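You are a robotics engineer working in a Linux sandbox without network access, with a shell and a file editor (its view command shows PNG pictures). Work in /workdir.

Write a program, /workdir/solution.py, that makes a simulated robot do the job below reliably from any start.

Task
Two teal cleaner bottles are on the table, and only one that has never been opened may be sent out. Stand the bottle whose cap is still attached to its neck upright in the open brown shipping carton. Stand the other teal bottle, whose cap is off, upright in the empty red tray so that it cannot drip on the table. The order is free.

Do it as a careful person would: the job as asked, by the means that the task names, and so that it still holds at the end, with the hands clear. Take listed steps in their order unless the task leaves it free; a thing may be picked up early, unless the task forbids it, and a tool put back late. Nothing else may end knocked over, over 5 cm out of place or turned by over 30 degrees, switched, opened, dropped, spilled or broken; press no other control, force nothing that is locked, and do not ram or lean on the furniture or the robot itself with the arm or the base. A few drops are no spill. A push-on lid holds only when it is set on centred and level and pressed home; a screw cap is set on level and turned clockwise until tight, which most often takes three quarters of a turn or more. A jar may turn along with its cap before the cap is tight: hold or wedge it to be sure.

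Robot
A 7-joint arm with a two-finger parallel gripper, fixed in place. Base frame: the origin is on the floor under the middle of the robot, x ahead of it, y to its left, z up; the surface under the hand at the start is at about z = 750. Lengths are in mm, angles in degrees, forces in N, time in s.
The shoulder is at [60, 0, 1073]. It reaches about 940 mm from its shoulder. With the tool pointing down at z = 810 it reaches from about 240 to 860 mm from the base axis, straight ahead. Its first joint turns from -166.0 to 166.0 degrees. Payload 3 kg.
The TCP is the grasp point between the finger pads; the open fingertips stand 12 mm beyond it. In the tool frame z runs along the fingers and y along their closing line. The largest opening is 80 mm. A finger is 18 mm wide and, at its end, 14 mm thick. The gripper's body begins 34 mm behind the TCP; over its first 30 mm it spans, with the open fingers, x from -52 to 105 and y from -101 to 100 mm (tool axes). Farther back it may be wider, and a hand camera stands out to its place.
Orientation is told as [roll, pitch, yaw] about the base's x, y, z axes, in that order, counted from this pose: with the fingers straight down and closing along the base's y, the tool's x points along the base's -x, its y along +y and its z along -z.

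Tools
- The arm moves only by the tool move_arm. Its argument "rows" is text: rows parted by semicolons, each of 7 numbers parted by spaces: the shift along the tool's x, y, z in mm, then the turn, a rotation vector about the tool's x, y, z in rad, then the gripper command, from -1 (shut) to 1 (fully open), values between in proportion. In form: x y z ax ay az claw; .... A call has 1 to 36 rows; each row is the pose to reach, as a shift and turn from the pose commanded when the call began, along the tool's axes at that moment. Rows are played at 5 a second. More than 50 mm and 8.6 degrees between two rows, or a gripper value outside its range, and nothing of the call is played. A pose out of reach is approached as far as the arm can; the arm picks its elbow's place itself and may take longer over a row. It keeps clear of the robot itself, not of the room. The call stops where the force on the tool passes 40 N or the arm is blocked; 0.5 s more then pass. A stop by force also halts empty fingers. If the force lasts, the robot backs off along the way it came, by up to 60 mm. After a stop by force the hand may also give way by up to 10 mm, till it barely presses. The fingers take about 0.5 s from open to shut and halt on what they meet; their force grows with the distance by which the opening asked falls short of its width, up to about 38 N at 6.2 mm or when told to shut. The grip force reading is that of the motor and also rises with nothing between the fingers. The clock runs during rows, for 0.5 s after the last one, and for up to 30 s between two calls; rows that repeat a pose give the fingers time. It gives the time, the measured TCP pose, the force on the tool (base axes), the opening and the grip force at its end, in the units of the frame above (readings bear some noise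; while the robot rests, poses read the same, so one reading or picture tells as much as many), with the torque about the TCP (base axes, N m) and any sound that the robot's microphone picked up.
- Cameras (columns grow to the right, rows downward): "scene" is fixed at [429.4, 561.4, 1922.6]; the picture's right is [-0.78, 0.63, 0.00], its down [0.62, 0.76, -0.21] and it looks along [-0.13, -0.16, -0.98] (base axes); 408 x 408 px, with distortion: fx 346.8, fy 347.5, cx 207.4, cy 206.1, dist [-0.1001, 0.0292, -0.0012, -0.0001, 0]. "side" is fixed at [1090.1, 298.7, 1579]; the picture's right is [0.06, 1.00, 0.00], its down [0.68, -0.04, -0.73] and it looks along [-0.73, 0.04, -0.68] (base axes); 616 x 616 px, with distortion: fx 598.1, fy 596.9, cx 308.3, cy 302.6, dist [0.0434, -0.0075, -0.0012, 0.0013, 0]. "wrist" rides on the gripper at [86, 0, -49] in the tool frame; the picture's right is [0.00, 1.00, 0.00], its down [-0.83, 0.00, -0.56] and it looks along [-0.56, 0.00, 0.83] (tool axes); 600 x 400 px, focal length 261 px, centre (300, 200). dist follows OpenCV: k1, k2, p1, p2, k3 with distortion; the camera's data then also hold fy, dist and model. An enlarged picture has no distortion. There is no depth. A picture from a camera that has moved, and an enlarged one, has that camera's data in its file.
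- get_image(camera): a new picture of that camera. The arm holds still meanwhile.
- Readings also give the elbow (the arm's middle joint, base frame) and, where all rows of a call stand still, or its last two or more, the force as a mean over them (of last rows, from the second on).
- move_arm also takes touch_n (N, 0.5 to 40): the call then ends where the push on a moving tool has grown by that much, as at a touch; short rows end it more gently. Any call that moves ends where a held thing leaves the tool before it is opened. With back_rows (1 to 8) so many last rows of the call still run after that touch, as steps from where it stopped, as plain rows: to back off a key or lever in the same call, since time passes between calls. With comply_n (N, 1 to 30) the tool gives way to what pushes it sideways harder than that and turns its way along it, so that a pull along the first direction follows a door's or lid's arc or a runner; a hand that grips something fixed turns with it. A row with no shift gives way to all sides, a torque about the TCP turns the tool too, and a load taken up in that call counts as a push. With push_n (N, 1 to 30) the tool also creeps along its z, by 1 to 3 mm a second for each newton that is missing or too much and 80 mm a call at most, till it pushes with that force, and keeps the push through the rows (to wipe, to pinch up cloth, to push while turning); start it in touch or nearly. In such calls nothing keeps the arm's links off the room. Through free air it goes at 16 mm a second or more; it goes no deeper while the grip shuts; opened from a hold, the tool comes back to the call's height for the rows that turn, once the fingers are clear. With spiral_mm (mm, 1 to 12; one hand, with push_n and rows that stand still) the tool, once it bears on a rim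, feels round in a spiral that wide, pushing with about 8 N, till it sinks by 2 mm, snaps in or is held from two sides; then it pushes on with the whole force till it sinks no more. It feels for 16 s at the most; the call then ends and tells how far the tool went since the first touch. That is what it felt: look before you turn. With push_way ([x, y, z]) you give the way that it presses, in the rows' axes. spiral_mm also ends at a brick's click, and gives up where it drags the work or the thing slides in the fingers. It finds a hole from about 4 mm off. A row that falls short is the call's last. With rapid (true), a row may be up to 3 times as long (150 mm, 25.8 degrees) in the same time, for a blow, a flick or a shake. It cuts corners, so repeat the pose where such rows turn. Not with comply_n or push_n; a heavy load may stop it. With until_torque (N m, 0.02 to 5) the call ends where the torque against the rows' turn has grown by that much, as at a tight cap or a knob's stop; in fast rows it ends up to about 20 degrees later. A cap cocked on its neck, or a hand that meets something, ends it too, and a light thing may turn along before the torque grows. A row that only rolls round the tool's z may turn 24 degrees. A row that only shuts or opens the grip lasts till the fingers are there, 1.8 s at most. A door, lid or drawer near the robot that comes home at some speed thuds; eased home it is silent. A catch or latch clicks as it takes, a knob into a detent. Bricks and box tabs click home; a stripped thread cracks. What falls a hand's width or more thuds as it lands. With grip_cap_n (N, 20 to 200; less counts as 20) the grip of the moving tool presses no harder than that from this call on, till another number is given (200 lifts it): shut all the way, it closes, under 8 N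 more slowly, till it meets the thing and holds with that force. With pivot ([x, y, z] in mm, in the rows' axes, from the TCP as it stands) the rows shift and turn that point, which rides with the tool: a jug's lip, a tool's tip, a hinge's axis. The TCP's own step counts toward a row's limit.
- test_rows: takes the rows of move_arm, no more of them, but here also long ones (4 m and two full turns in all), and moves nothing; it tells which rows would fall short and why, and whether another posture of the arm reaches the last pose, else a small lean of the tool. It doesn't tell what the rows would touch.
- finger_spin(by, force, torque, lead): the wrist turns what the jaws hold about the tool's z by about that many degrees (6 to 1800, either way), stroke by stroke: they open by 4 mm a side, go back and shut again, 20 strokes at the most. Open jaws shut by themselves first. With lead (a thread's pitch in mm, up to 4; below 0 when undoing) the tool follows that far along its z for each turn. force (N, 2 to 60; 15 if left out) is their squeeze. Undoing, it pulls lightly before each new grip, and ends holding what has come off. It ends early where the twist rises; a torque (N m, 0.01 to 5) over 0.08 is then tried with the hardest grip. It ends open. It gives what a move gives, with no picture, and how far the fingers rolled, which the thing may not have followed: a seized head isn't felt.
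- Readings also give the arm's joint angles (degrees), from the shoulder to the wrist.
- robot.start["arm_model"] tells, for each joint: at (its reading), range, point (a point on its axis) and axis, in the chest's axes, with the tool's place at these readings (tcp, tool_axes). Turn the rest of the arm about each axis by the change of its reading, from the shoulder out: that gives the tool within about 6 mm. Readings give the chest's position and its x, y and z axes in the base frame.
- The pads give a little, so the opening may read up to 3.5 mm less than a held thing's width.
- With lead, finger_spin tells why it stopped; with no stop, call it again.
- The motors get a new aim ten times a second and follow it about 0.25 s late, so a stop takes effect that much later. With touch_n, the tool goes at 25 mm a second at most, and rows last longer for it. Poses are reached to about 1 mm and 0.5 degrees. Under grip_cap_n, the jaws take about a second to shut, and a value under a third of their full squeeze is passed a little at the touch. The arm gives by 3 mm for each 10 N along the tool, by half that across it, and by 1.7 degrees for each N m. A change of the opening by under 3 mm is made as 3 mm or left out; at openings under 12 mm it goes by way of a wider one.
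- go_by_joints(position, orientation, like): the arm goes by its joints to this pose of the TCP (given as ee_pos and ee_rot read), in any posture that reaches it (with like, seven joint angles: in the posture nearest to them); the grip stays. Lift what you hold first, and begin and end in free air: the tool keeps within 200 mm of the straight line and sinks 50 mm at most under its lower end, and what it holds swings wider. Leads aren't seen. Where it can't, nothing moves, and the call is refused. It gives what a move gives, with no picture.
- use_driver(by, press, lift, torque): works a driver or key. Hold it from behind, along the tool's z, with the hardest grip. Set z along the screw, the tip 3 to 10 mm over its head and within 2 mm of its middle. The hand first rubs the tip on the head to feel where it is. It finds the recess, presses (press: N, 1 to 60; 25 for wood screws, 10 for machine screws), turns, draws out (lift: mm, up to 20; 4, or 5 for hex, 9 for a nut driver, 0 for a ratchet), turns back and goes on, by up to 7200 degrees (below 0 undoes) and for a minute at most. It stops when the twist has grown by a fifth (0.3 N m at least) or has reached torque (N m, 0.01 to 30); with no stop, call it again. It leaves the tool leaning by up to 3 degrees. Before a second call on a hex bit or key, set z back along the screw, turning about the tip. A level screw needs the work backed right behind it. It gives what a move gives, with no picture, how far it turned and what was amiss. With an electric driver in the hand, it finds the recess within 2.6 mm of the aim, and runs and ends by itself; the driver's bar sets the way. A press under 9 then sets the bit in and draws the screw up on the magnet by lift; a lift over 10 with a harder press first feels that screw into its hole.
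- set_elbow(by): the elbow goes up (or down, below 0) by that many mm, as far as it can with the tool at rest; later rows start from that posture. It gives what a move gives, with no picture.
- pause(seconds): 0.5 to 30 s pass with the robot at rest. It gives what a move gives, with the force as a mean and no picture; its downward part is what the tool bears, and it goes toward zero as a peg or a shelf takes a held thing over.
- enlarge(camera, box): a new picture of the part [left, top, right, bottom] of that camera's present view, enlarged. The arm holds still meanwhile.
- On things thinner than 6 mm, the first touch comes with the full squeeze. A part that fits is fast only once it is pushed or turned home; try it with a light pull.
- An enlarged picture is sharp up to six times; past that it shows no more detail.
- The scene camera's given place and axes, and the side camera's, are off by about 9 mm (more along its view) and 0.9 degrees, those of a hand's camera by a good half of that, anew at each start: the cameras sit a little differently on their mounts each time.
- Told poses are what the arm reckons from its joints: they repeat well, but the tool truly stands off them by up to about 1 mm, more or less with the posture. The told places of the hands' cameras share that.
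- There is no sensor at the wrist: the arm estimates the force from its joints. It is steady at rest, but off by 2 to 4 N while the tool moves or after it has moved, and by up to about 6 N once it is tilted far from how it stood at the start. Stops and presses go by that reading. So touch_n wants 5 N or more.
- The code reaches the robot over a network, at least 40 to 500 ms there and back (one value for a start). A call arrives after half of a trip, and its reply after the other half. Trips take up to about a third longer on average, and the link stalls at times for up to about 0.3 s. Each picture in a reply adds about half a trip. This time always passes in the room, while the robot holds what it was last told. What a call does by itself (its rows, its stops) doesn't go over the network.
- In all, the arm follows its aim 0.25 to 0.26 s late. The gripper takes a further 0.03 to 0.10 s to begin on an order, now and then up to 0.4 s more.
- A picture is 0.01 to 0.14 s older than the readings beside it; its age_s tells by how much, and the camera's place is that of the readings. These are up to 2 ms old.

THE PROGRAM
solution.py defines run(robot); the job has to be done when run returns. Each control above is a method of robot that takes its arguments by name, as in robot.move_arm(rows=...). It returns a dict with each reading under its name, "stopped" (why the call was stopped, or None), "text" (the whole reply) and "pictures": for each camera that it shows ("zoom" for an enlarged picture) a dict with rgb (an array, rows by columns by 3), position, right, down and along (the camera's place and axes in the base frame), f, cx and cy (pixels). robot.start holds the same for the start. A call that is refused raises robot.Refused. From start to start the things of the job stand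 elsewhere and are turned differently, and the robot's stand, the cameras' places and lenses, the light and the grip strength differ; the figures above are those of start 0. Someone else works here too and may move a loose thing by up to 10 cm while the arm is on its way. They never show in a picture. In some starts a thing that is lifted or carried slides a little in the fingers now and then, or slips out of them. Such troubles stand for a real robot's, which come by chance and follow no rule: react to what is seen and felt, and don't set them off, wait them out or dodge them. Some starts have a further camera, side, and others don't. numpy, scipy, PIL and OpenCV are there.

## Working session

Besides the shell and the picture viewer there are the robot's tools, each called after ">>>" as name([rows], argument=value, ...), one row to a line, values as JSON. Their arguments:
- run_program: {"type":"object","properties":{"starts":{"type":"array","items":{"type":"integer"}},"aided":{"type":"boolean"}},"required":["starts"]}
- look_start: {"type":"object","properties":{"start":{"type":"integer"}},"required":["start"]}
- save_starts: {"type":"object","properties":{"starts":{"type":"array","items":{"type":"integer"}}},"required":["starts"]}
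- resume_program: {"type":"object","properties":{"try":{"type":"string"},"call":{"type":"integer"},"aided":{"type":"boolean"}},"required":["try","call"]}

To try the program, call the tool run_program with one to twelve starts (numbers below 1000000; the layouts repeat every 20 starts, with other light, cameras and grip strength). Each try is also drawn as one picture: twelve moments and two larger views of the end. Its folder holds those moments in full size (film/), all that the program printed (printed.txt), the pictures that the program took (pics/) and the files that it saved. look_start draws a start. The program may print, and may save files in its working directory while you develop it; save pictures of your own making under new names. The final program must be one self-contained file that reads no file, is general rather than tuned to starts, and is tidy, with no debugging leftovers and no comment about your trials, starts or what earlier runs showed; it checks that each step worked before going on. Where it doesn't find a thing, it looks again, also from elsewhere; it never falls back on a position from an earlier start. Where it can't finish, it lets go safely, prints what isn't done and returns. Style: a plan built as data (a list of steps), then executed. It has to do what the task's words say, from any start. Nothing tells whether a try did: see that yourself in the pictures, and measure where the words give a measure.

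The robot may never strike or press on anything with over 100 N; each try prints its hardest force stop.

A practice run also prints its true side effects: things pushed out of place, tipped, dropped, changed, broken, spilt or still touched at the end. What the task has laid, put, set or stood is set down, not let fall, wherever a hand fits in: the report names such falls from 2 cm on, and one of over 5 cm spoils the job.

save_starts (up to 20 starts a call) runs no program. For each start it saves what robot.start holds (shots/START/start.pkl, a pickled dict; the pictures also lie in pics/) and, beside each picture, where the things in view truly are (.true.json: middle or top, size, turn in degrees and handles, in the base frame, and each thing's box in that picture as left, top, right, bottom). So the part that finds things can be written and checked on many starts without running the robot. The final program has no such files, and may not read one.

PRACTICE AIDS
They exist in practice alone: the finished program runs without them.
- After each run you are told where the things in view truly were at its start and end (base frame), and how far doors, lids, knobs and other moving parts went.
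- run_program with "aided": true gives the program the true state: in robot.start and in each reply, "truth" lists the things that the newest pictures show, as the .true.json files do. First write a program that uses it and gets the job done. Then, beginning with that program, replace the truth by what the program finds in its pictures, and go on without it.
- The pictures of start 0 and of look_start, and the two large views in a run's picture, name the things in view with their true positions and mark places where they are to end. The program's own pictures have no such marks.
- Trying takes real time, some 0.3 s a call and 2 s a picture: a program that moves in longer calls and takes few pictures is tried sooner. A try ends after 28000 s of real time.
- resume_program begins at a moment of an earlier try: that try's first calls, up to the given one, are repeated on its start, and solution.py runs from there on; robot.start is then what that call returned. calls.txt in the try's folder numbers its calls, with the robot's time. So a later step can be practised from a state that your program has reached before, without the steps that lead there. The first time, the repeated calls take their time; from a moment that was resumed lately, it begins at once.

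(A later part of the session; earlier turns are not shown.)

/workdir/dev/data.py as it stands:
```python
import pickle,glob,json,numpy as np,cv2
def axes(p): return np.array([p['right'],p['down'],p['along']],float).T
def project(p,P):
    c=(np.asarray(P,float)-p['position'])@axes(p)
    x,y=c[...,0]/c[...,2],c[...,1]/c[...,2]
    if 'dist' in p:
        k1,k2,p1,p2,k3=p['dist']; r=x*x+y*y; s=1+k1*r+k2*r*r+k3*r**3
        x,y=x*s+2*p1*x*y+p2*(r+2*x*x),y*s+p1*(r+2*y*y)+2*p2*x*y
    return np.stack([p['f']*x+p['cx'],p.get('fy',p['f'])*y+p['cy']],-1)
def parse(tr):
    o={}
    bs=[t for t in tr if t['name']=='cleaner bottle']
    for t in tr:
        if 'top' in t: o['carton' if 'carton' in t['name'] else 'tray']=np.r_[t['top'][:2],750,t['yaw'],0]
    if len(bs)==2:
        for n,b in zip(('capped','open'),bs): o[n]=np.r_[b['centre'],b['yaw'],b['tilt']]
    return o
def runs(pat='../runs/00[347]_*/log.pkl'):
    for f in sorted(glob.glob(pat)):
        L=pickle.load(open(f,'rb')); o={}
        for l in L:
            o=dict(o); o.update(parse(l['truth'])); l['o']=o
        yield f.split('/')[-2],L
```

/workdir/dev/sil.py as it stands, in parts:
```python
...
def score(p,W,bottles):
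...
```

View /workdir/view/a.png

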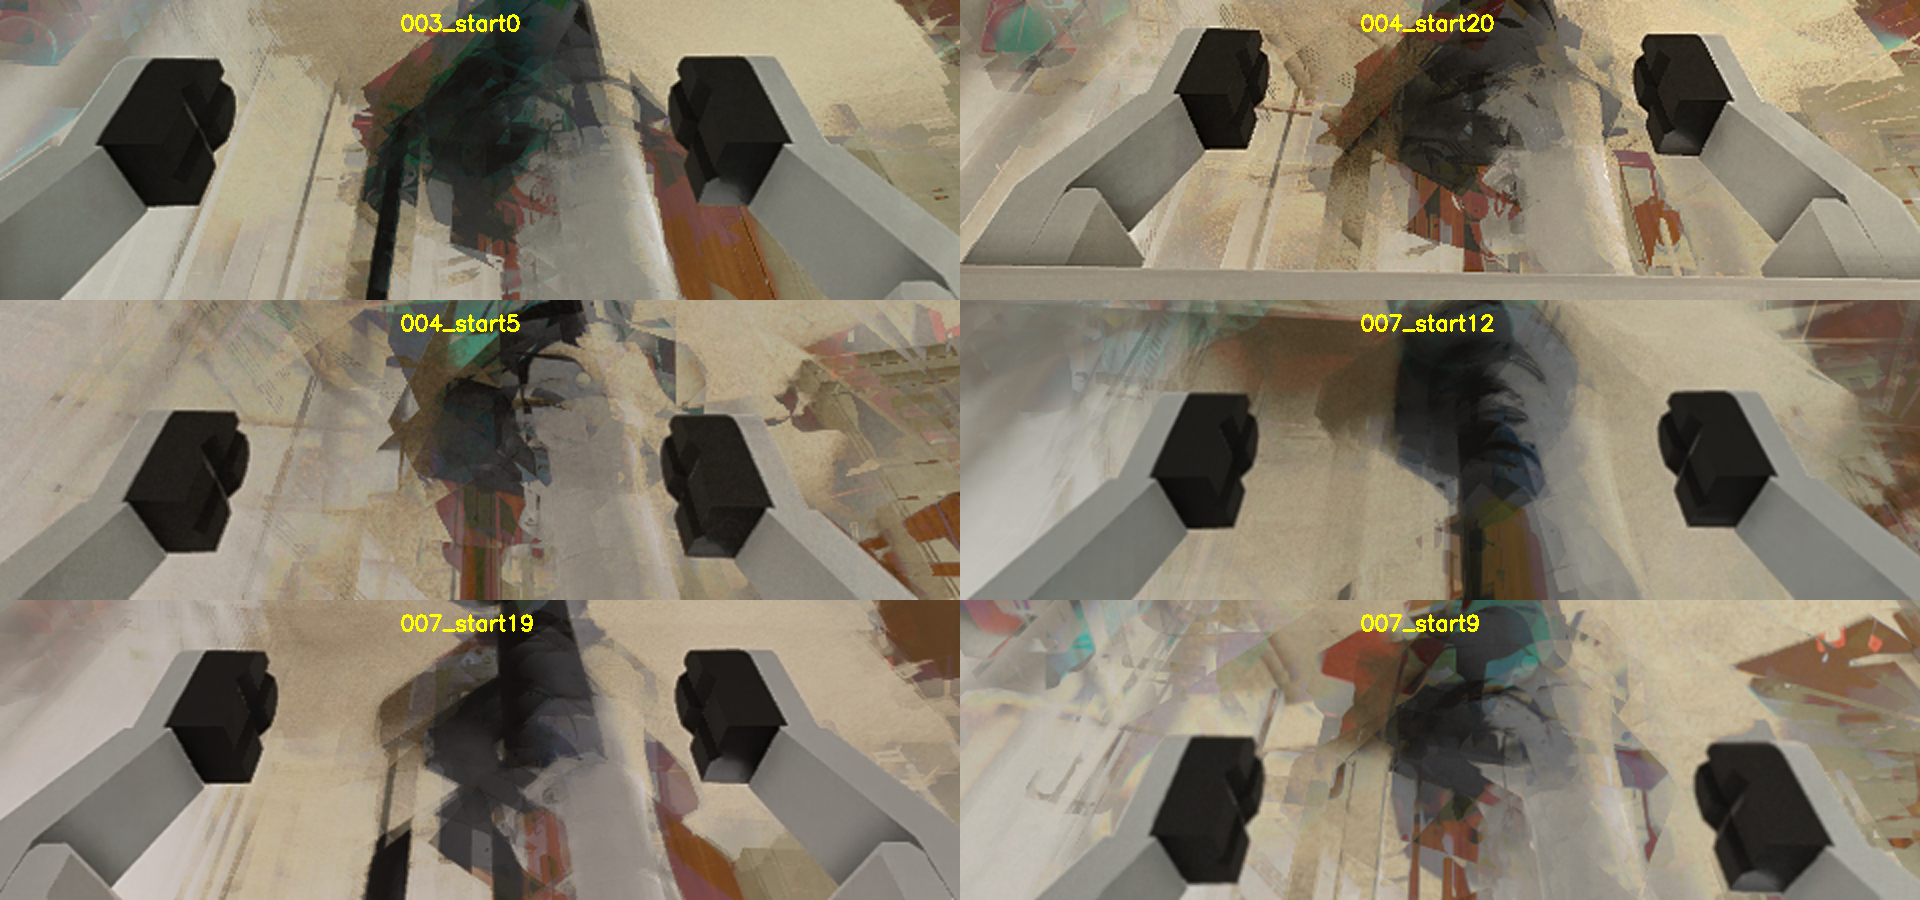

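```bash
cd /workdir/dev; cat > vis.py <<'E'
import cv2
import numpy as np
from scipy.spatial.transform import Rotation

TABLE = 750.0
UP = np.array([0.0, 0.0, 1.0])

def turn(axis, degrees):
    return Rotation.from_rotvec(np.radians(degrees) * np.asarray(axis, float)).as_matrix()

def unit(v):
    return v / (np.linalg.norm(v, axis=-1, keepdims=True) + 1e-9)

def ramp(x, low, high):
    return np.clip((x - low) / (high - low), 0, 1)

def blur(image, sigma):
    return cv2.GaussianBlur(image, (0, 0), sigma)

def read(image, uv):
    flat = np.clip(uv, -99, 9999).astype(np.float32).reshape(-1, uv.shape[-2], 2) - 0.5
    return cv2.remap(image, flat, None, cv2.INTER_LINEAR).reshape(uv.shape[:-1] + image.shape[2:])

def climb(score, x, steps, levels):
    x, steps = np.array(x, float), np.diag(np.array(steps, float))
    best = score(x)
    for _ in range(levels):
        for _ in range(15):
            before = x
            for step in steps:
                for trial in (x + step, x - step):
                    value = score(trial)
                    if value > best:
                        x, best = trial, value
                        break
            if x is before:
                break
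            value = score(2 * x - before)
            if value > best:
                x, best = 2 * x - before, value
        steps = steps / 2
    return x, best

def edge_map(rgb):
    dx, dy = (cv2.Sobel(rgb, cv2.CV_32F, *d, scale=1 / 8) for d in ((1, 0), (0, 1)))
    xx, yy, xy = (dx * dx).sum(2), (dy * dy).sum(2), (dx * dy).sum(2)
    size = np.sqrt(xx + yy) + 1e-3
    return np.dstack([xx - yy, 2 * xy]) / (size * (2 * blur(size, 3) + 5))[..., None]

class View:
    def __init__(self, picture, mount=np.zeros(6)):
        self.picture = picture
        self.rgb = blur(picture["rgb"].astype(np.float32), 0.6)
        r, g, b = np.moveaxis(self.rgb, 2, 0)
        hue, sat, self.value = np.moveaxis(cv2.cvtColor(self.rgb, cv2.COLOR_RGB2HSV), 2, 0)
        hue = (hue + 90) % 360 - 90
        cyan = np.minimum(g, b) - r - 0.8 * np.maximum(b - g, 0) - 0.35 * np.maximum(g - b, 0)
        self.maps = {
            "teal": ramp(cyan / (g + 12), 0.12, 0.32),
            "red": ramp(hue, -2, 4) * ramp(hue, 20, 14) * ramp(sat, 0.45, 0.6),
            "brown": ramp(hue, 14, 20) * ramp(hue, 42, 34) * ramp(sat, 0.2, 0.33),
            "bare": ramp(sat, 0.3, 0.2) * ramp(self.value, 45, 75),
            "seen": np.ones_like(r),
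            "edges": edge_map(self.rgb),
        }
        self.remount(mount)

    def remount(self, mount):
        told = np.array([self.picture[k] for k in ("right", "down", "along")], float).T
        self.origin = self.picture["position"] + told @ mount[:3]
        self.axes = told @ turn(mount[3:], 1)

    def project(self, points):
        p = self.picture
        local = (points - self.origin) @ self.axes
        x, y = np.moveaxis(local[..., :2] / np.maximum(local[..., 2:], 1), -1, 0)
        if "dist" in p:
            k1, k2, p1, p2, k3 = p["dist"]
            rr = np.minimum(x * x + y * y, 1)
            k = 1 + rr * (k1 + rr * (k2 + rr * k3))
            x, y = x * k + 2 * p1 * x * y + p2 * (rr + 2 * x * x), y * k + 2 * p2 * x * y + p1 * (rr + 2 * y * y)
        return np.stack([p["f"] * x + p["cx"], p.get("fy", p["f"]) * y + p["cy"]], -1)

    def layer(self, name, sigma=0):
        if sigma and (name, sigma) not in self.maps:
            self.maps[name, sigma] = blur(self.maps[name], sigma)
        return self.maps[(name, sigma) if sigma else name]

    def edge_along(self, uv, way, sigma=0):
        """How much of an edge runs through these pixels in these directions."""
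        e, x, y = read(self.layer("edges", sigma), uv), way[..., 0], way[..., 1]
        return e[..., 0] * (y * y - x * x) - e[..., 1] * 2 * x * y

    def line_fit(self, points, tangents, sigma=0):
        uv = self.project(points)
        return self.edge_along(uv, unit(self.project(points + tangents) - uv), sigma)

BODY = [(0, 46, 27, 2.5), (10, 50, 31, 2.5), (45, 50, 31, 2.5), (80, 50, 31, 2.5), (115, 50, 31, 2.5), (150, 50, 31, 2.5),
        (161, 49.5, 30.7, 2.5), (172, 48, 30, 2.5), (181, 43.5, 28.3, 2.4), (190, 38, 26, 2.3), (201, 31, 23.4, 2.2), (212, 25, 21, 2.05), (218, 21, 19.2, 2), (224, 17.8, 17.5, 2)]
NECK = [(229, 17.5, 17.5, 2), (235, 17.5, 17.5, 2)]
CAP = [(227, 17.5, 17.5, 2), (228, 20, 20, 2), (235, 20, 20, 2), (242, 20, 20, 2), (250, 20, 20, 2)]

class Shape:
    def __init__(self, rings):
        z, a, b, n = np.array(rings, float).T[..., None]
        t = np.radians(np.arange(0, 360, 10.0))
        c, s = np.cos(t), np.sin(t)
        k = (np.abs(c) ** n + np.abs(s) ** n) ** (-1 / n)
        self.points = np.dstack([a * k * c, b * k * s, z + 0 * t])
        self.around = (np.roll(self.points, -1, 1) - np.roll(self.points, 1, 1)) / 2
        self.patches = np.cross(self.around, np.gradient(self.points, axis=0))
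        self.normals = unit(self.patches)
        self.top = z[-1, 0]

    def outline(self, eye):
        both = np.dstack([self.points, self.normals])
        facing = ((eye - self.points) * self.normals).sum(2)
        found = []
        for a, b, p, q in ((facing, np.roll(facing, 1, 1), both, np.roll(both, 1, 1)), (facing[1:], facing[:-1], both[1:], both[:-1])):
            cut = a * b < 0
            found.append(p[cut] + (q[cut] - p[cut]) * (a[cut] / (a[cut] - b[cut]))[:, None])
        found = np.vstack(found)
        return found[:, :3], found[:, 3:], facing > 0

    def fit(self, view, foot, axes, sigma):
        eye = (view.origin - foot) @ axes
        points, normals, front = self.outline(eye)
        uv = view.project(foot + points @ axes.T)
        out = unit(view.project(foot + (points + normals) @ axes.T) - uv)
        teal = view.layer("teal", sigma)
        gap = (2 + sigma) * out
        step = read(teal, uv - gap) - read(teal, uv + gap)
        edge = view.edge_along(uv, out[:, ::-1] * [1, -1], sigma)
        shown = front[-1] | (eye[2] > self.top)
        rim = view.line_fit(foot + self.points[-1][shown] @ axes.T, unit(self.around[-1][shown]) @ axes.T, sigma)
        return (edge + 0.5 * step).mean() + rim.sum() / len(shown)

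    def cover(self, view, foot, axes, sigma):
        ray = (view.origin - foot) @ axes - self.points
        area = np.maximum((unit(ray) * self.patches).sum(2), 0) / (ray * ray).sum(2)
        uv = view.project(foot + self.points @ axes.T)
        return (area * read(view.layer("teal", sigma), uv)).sum() / area.sum()

SHAPES = {True: Shape(BODY + CAP), False: Shape(BODY + NECK)}

def lines(corners, spacing=10):
    points, tangents = [], []
    for a, b in zip(corners[:-1], corners[1:]):
        a, b = np.array(a, float), np.array(b, float)
        n = max(2, int(np.linalg.norm(b - a) / spacing))
        points.append(a + (b - a) * ((np.arange(n) + 0.5) / n)[:, None])
        tangents.append(np.tile(unit(b - a), (n, 1)))
    return np.vstack(points), np.vstack(tangents)

def rectangle(a, b, z):
    return [(a, b, z), (-a, b, z), (-a, -b, z), (a, -b, z), (a, b, z)]
E
cat > ov.py <<'E'
from data import runs
from vis import *
import sys
def box_lines(kind):
    if kind=='tray': L=[lines(rectangle(130,75,50)),lines(rectangle(125,70,50)),lines(rectangle(125,70,4))]
    else:
        L=[lines(rectangle(120,90,100)),lines(rectangle(115,85,3))]+[lines([(-120,s*90,101),(-120,s*127,181),(120,s*127,181),(120,s*90,101)]) for s in (1,-1)]
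    return [np.vstack(x) for x in zip(*L)]
def overlay(v,o,S=3):
    im=cv2.resize(v.picture['rgb'],None,fx=S,fy=S,interpolation=cv2.INTER_CUBIC)
    def dots(P,c):
        for u in v.project(P)*S:
            if np.abs(u).max()<5000: cv2.circle(im,tuple(int(t) for t in u),1,c,-1)
    for k,x in o.items():
        R=turn(UP,x[3]); f=np.r_[x[:2],750.]
        if k in('carton','tray'): dots(f+box_lines(k)[0]@R.T,(0,0,255) if k=='carton' else (255,255,0))
        else:
            f[2]=x[2]-124; s=SHAPES[k=='capped']; p,n,_=s.outline((v.origin-f)@R); dots(f+p@R.T,(255,0,0)); dots(f+s.points[-1]@R.T,(255,255,0))
    return im
E
cat > truecal.py <<'E'
from ov import *
import pickle
from multiprocessing import Pool
BL={k:box_lines(k) for k in ('tray','carton')}
def one(a):
    name,L=a
    Ls=[l for l in L if l['cam']=='wrist' and l['tag'] in('cal0','cal1','cal2','carton','tray','capped_above','capped_pre','open_above','open_pre')]
    seen=set(); Ls=[l for l in Ls if not (l['tag'] in seen or seen.add(l['tag']))]
    V=[View(l['pic']) for l in Ls]
    def sc(m,sig):
        tot=0
        for v,l in zip(V,Ls):
            v.remount(m)
            for k,x in l['o'].items():
                R=turn(UP,x[3]); f=np.r_[x[:2],750.]
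                if k in BL: tot+=v.line_fit(f+BL[k][0]@R.T,BL[k][1]@R.T,sig).mean()*2
                elif x[2]<880 and not(k=='capped' and l['tag'][:4] in('open','tray')): tot+=SHAPES[k=='capped'].fit(v,f,R,sig)
        return tot/len(V)
    m,s=climb(lambda m:sc(m,4),np.zeros(6),[4,4,4,.5,.5,.5],2)
    m,s=climb(lambda m:sc(m,2),m,[2,2,2,.3,.3,.3],2)
    B=np.eye(6); B[4,0]=-.2; B[3,1]=.2; B=np.c_[B,np.eye(6)[:,:2]]
    m0=m; d,s=climb(lambda d:sc(m0+B@d,.7),np.zeros(8),[1,1,1,.15,.15,.15,.5,.5],3); m=m0+B@d
    print(name,np.round(m,2),round(s,2),round(sc(np.zeros(6),.7),2),Ls[0]['pic']['f'],flush=True)
    return name,m
if __name__=='__main__':
    cv2.setNumThreads(1)
    with Pool(2) as p: pickle.dump(dict(p.imap(one,runs())),open('mount.pkl','wb'))
E
time python3 truecal.py
```

```text
003_start0 [ 4.88  4.75  4.5   0.15 -0.05  0.04] 3.03 1.41 260.8
003_start11 [-0.5  -0.38  7.    0.45 -0.3   0.48] 2.78 1.76 260.8
003_start14 [-4.12 -3.5  -9.75 -0.35  0.4   0.1 ] 2.68 1.76 260.8
004_start1 [-6.5  -3.   -3.   -0.3   0.25  0.15] 2.92 1.85 260.8
004_start2 [-0.38  8.    3.25  0.2  -0.44 -0.14] 2.97 1.2 260.8
004_start20 [ -2.12   4.5  -16.25   0.05  -0.36  -0.61] 3.26 1.18 260.8
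004_start3 [-2.25 -0.5  -4.   -0.4   0.15 -0.14] 2.31 1.9 260.8
004_start4 [-1.5   4.88  3.75 -0.25 -0.5  -0.04] 2.6 0.9 260.8
004_start5 [ 4.38 -6.38 -1.25 -0.05 -0.1  -0.61] 2.25 1.16 260.8
004_start6 [ 1.38  1.75 -9.5  -0.05 -0.5   0.39] 2.46 1.4 260.8
004_start7 [-2.88 -0.62 -2.25 -0.15  0.45  0.48] 2.8 2.53 260.8
007_start10 [ 0.88 -1.5  -9.    0.1  -0.22 -0.54] 2.74 1.7 260.8
007_start12 [-2.75 -2.   -2.5  -0.1  -0.2   0.1 ] 2.78 1.66 260.8
007_start13 [ 1.12 -4.25  0.75 -0.2   0.05  0.29] 2.52 1.82 260.8
007_start15 [ 2.    5.75 -1.25  0.15  0.1  -0.29] 2.56 1.37 260.8
007_start16 [-3.12 -5.   -2.    0.12  0.4   0.18] 2.75 1.34 260.8
007_start17 [ 2.    2.75  0.    0.2  -0.3  -0.36] 2.34 1.97 260.8
007_start18 [ 2.38  1.5  -1.   -0.4   0.28 -0.29] 2.65 1.35 260.8
007_start19 [ 1.5   4.5  -4.   -0.05  0.   -0.04] 2.72 1.56 260.8
007_start8 [ 3.88  0.5   5.25 -0.3  -0.95  0.36] 2.9 1.96 260.8
007_start9 [-6.12 -9.38  3.   -0.2  -0.55 -0.57] 3.1 0.91 260.8
real	0m20.839s
user	0m38.618s
sys	0m1.476s
```

```bash
cd /workdir/dev; cat > ov1.py <<'E'
from ov import *
import pickle
M=pickle.load(open('mount.pkl','rb'))
for name,L in runs('../runs/004_start20/log.pkl'):
    ims=[overlay(View(l['pic'],M[name]),l['o'],2) for l in L if l['tag'] in('carton','tray','capped_pre','open_pre')][:4]
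    cv2.imwrite('../view/a.png',np.vstack([np.hstack(ims[:2]),np.hstack(ims[2:])])[...,::-1])
E
python3 ov1.py
```

```text
(no output)
```

View /workdir/view/a.png

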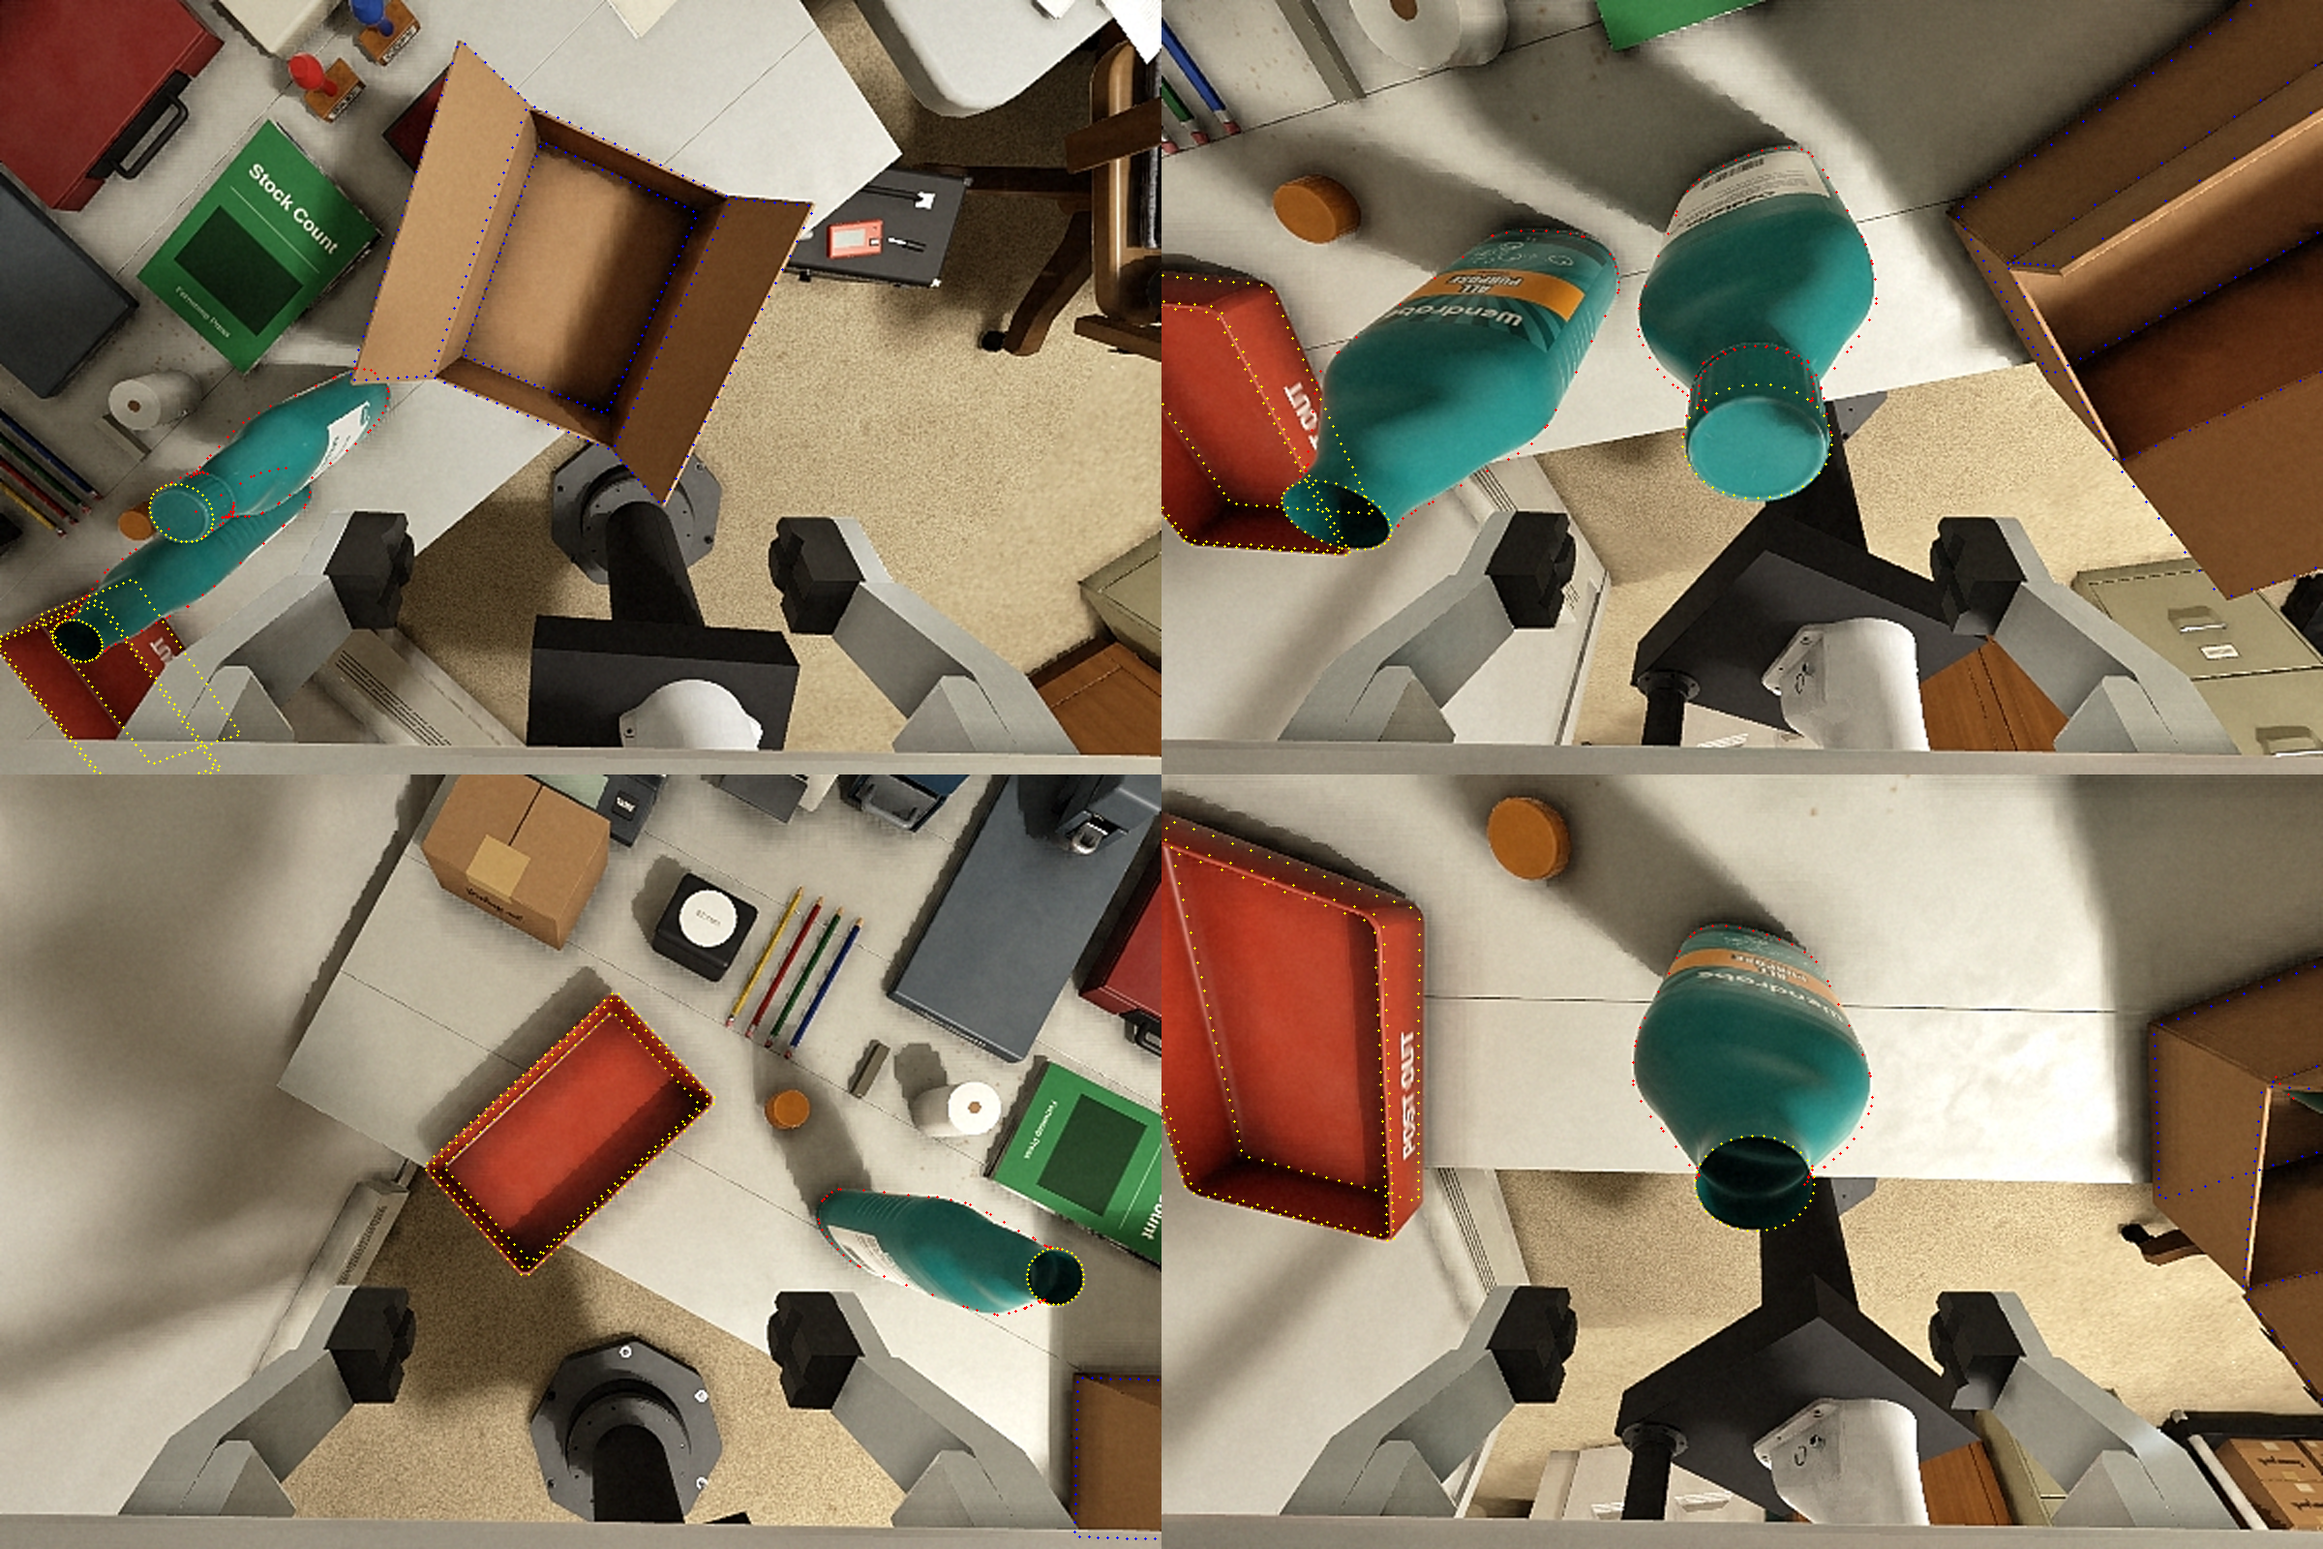

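```bash
cd /workdir/dev; cat > fitshape.py <<'E'
from ov import *
import pickle
M=pickle.load(open('mount.pkl','rb'))
D=[]
for name,L in runs():
    seen=set()
    for l in L:
        if l['tag'] in('carton','tray','capped_pre','open_pre','cal0') and l['tag'] not in seen:
            seen.add(l['tag']); v=View(l['pic'],M[name]); v.layer('edges',1); v.layer('teal',1); v.maps={k:m for k,m in v.maps.items() if isinstance(k,tuple)}; v.rgb=v.value=None; v.picture=dict(v.picture,rgb=None)
            for k in('capped','open'):
                x=l['o'][k]
                if k=='capped' and l['tag'][:4] in('open','tray'): continue
                u=v.project(np.r_[x[:2],960.])
                if 30<u[0]<570 and 20<u[1]<290: D.append((v,k=='capped',np.r_[x[:2],750.],turn(UP,x[3])))
print(len(D))
def shapes(q):
    a0,b0,a1,b1,a2,b2,a3,b3,a4,b4,a5,b5,a6,b6,r7,n,n4,rn,zn,rc,zc0,zc1,rt,zt=q
    body=[(0,a0,b0,n),(10,a1,b1,n)]+[(z,a1+(a2-a1)*(z-10)/140,b1+(b2-b1)*(z-10)/140,n) for z in(45,80,115,150)]+[(170,a3,b3,n),(185,a4,b4,(n+n4)/2),(200,a5,b5,n4),(212,a6,b6,2),(224,r7,r7,2)]
    return {False:Shape(body+[(230,rn,rn,2),(zn,rn,rn,2)]),True:Shape(body+[(zc0-1,r7,r7,2),(zc0,rc,rc,2),(238,rc,rc,2),(zc1,rc,rc,2),(zt,rt,rt,2)])}
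def sc(q):
    S=shapes(q); return np.mean([S[c].fit(v,f,R,1) for v,c,f,R in D])
q=[46,27,50,31,50,31,48.3,30.2,41,27,31,23,23,20,17.5,2.5,2.2,17.3,235,20,228,248,19,251]
print(sc(q))
q,s=climb(sc,q,[1]*15+[.1,.1]+[.5,1,.5,1,1,.5,1],3); print(np.round(q,2).tolist(),s)
E
time python3 fitshape.py
```

```text
126
1.0848441667010238
[49.0, 30.0, 49.0, 30.0, 49.75, 30.0, 46.3, 28.7, 36.5, 24.25, 28.5, 23.0, 23.25, 20.25, 19.5, 2.65, 2.17, 16.8, 235.0, 19.0, 231.25, 252.0, 18.25, 252.5] 1.3542348326294342
real	0m25.325s
user	0m24.573s
sys	0m0.696s
```

```bash
cd /workdir/dev; cat > fitpad.py <<'E'
from ov import *
import pickle
M=pickle.load(open('mount.pkl','rb'))
R0=np.diag([-1.,1.,-1.])
D=[]
for name,L in runs():
    Ls=[l for l in L if l['cam']=='wrist' and l['last']['width']>79]
    l=Ls[0]; m=np.median([l['pic']['rgb'] for l in Ls],0).astype(np.uint8)
    R=Rotation.from_euler('xyz',l['last']['ee_rot'],degrees=True).as_matrix()@R0; p=np.array(l['last']['ee_pos'])
    pic=dict(l['pic'],rgb=m,position=R.T@(l['pic']['position']-p),**{k:R.T@l['pic'][k] for k in('right','down','along')})
    v=View(pic,M[name]); v.g=np.log(v.value+20); D.append((name,v))
print(pic['position'],pic['along'],pic['down'])
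def poly(q):
    xa,ya,za,yb,xc,yc,zc,xd,yd,ye,yf,yg=q
    return [(xa,ya,za),(xa,yb,za),(xc,yc,zc),(xd,yd,zc),(xd,ye,zc)]
def pts(c):
    P,T=lines(c,1.5); return np.vstack([P,P*[1,-1,1]]),np.vstack([T,-T*[1,-1,1]])
def sc1(v,P,T,sig):
    uv=v.project(P); t=unit(v.project(P+T)-uv); n=t[:,::-1]*[1,-1]
    if sig not in v.maps: v.maps[sig]=blur(v.g,sig)
    return (read(v.maps[sig],uv+n*sig)-read(v.maps[sig],uv-n*sig)).mean()
q=[9,41,12,49,9,50,-9,-9,50,41,0,0]
for sig in(3,1.5,.8):
    q,s=climb(lambda q:np.mean([sc1(v,*pts(poly(q)),sig) for _,v in D]),q,np.r_[[1,0,1,1,1,1,1,1,1,0],0,0]*sig/2,3); print(np.round(q,2).tolist(),s)
P,T=pts(poly(q)); out=[]
for name,v in D[:6]:
    im=cv2.resize(v.picture['rgb'],None,fx=3,fy=3,interpolation=cv2.INTER_CUBIC)
    for u in v.project(P)*3: cv2.circle(im,tuple(int(t) for t in u),1,(255,0,0),-1)
    out.append(np.hstack([im[780:1140,270:720],im[780:1140,1080:1530]]))
cv2.imwrite('../view/a.png',np.vstack([np.hstack(out[i:i+2]) for i in (0,2)])[...,::-1])
pickle.dump((D,q),open('pad.pkl','wb'))
E
time python3 fitpad.py
```

```text
[ 85.42321409   0.39195863 -48.94916611] [-0.56282161 -0.00152626  0.82668357] [-0.82652261 -0.00212139 -0.5627583 ]
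[6.0, 41.0, 10.5, 52.0, 10.12, 48.5, -7.5, -6.0, 47.75, 41.0, 0.0, 0.0] 0.52411187
[6.0, 41.0, 10.69, 51.81, 9.75, 49.25, -7.31, -6.19, 48.5, 41.0, 0.0, 0.0] 0.3142286
[5.8, 41.0, 11.09, 51.81, 9.85, 49.25, -7.31, -5.99, 48.9, 41.0, 0.0, 0.0] 0.18127568
real	0m6.173s
user	0m5.388s
sys	0m0.912s
```

View /workdir/view/a.png

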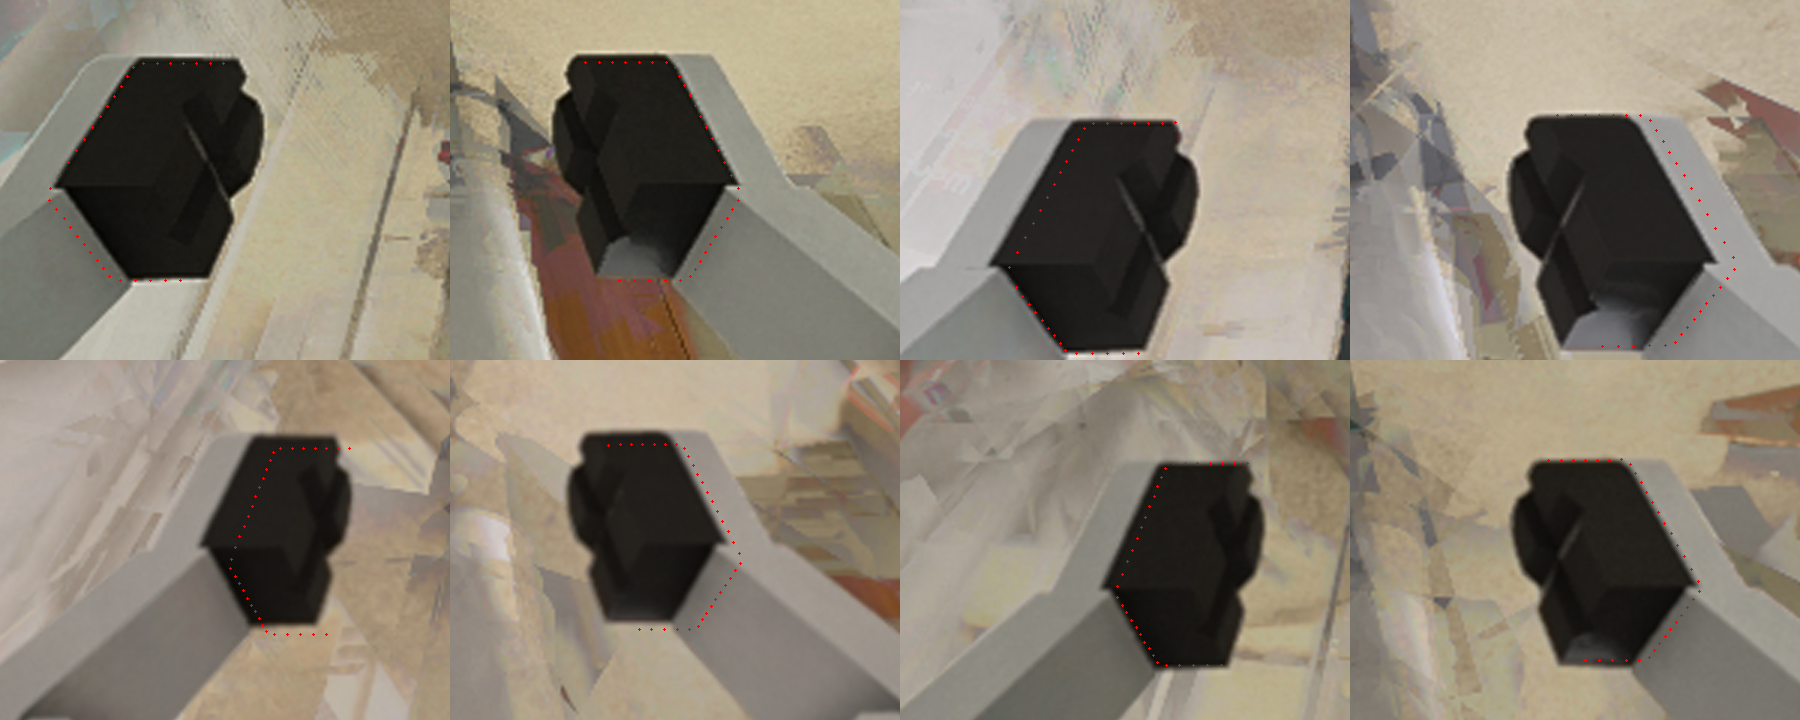

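```bash
cd /workdir/dev; python3 - <<'E'
import re
s=open('vis.py').read()
a=s.index('BODY = '); b=s.index('class Shape')
s=s[:a]+'''BODY = [(0, 47, 28, 2.6), (10, 49.5, 30.2, 2.6), (45, 49.5, 30.2, 2.6), (80, 49.5, 30.2, 2.6),
        (115, 49.5, 30.2, 2.6), (150, 49.5, 30.2, 2.6), (161, 48.8, 29.9, 2.6), (172, 46, 28.6, 2.5),
        (185, 38, 25.4, 2.4), (200, 28.6, 22.3, 2.2), (212, 23, 20, 2), (224, 18.3, 18, 2)]
NECK = [(230, 17, 17, 2), (235, 16.9, 16.9, 2)]
CAP = [(228, 17.5, 17.5, 2), (229, 19.2, 19.2, 2), (236, 19.2, 19.2, 2), (243, 19.2, 19.2, 2),
       (250, 19.1, 19.1, 2), (252, 18.3, 18.3, 2)]

'''+s[b:]
open('vis.py','w').write(s)
E
python3 truecal.py > /dev/null; cat > fitpad2.py <<'E'
from ov import *
import pickle
M=pickle.load(open('mount.pkl','rb'))
D,_=pickle.load(open('pad.pkl','rb'))
def poly(q):
    xa,za,yb,xc,yc,zc,xd,yd=q
    return [(xa,42,za),(xa,yb,za),(xc,yc,zc),(xd,yd,zc),(xd,43,zc)]
def pts(c):
    P,T=lines(c,1.5); return np.vstack([P,P*[1,-1,1]]),np.vstack([T,-T*[1,-1,1]])
def sc1(v,m,P,T,sig):
    v.remount(np.r_[m[:3],0,0,m[3]])
    uv=v.project(P); t=unit(v.project(P+T)-uv); n=t[:,::-1]*[1,-1]
    if ('g',sig) not in v.maps: v.maps['g',sig]=blur(np.minimum(v.value,130),sig)
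    g=v.maps['g',sig]
    return (read(g,uv+n*sig)-read(g,uv-n*sig)).mean()
q=np.array([9,11,49.5,9,49.5,-7,-9,49.5])
ms={n:M[n][[0,1,2,5]] for n,_ in D}
for it in range(5):
    sig=[3,1.5,1,1,1][it]; P,T=pts(poly(q))
    for n,v in D: ms[n],_=climb(lambda m:sc1(v,m,P,T,sig),ms[n],np.array([.6,.6,.6,.2])*sig,4)
    if it:
        q,s=climb(lambda q:np.mean([sc1(v,ms[n],*pts(poly(q)),sig) for n,v in D]),q,[.4]*8,3)
    # effective offset at 110 mm
    eff=lambda m:np.r_[m[0]+np.radians(m[4])*110,m[1]-np.radians(m[3])*110,m[2],m[5]]
    E=np.array([ms[n]-eff(M[n]) for n,_ in D]); print(np.round(q,2).tolist(),E.mean(0).round(2),E.std(0).round(2))
E
python3 fitpad2.py
```

```text
[9.0, 11.0, 49.5, 9.0, 49.5, -7.0, -9.0, 49.5] [-0.1   0.31 -1.11 -0.03] [1.47 1.38 1.12 0.24]
[8.3, 8.0, 50.0, 9.2, 49.5, -7.0, -9.4, 49.3] [-0.11  0.62 -1.06 -0.05] [1.47 1.39 1.1  0.2 ]
[8.3, 8.0, 50.0, 9.2, 49.5, -7.0, -9.4, 49.3] [-0.13  0.63 -1.08 -0.08] [1.45 1.36 1.09 0.2 ]
[8.3, 8.0, 50.0, 9.2, 49.5, -7.0, -9.4, 49.3] [-0.13  0.63 -1.08 -0.08] [1.45 1.36 1.09 0.2 ]
[8.3, 8.0, 50.0, 9.2, 49.5, -7.0, -9.4, 49.3] [-0.13  0.63 -1.08 -0.08] [1.45 1.36 1.09 0.2 ]
```

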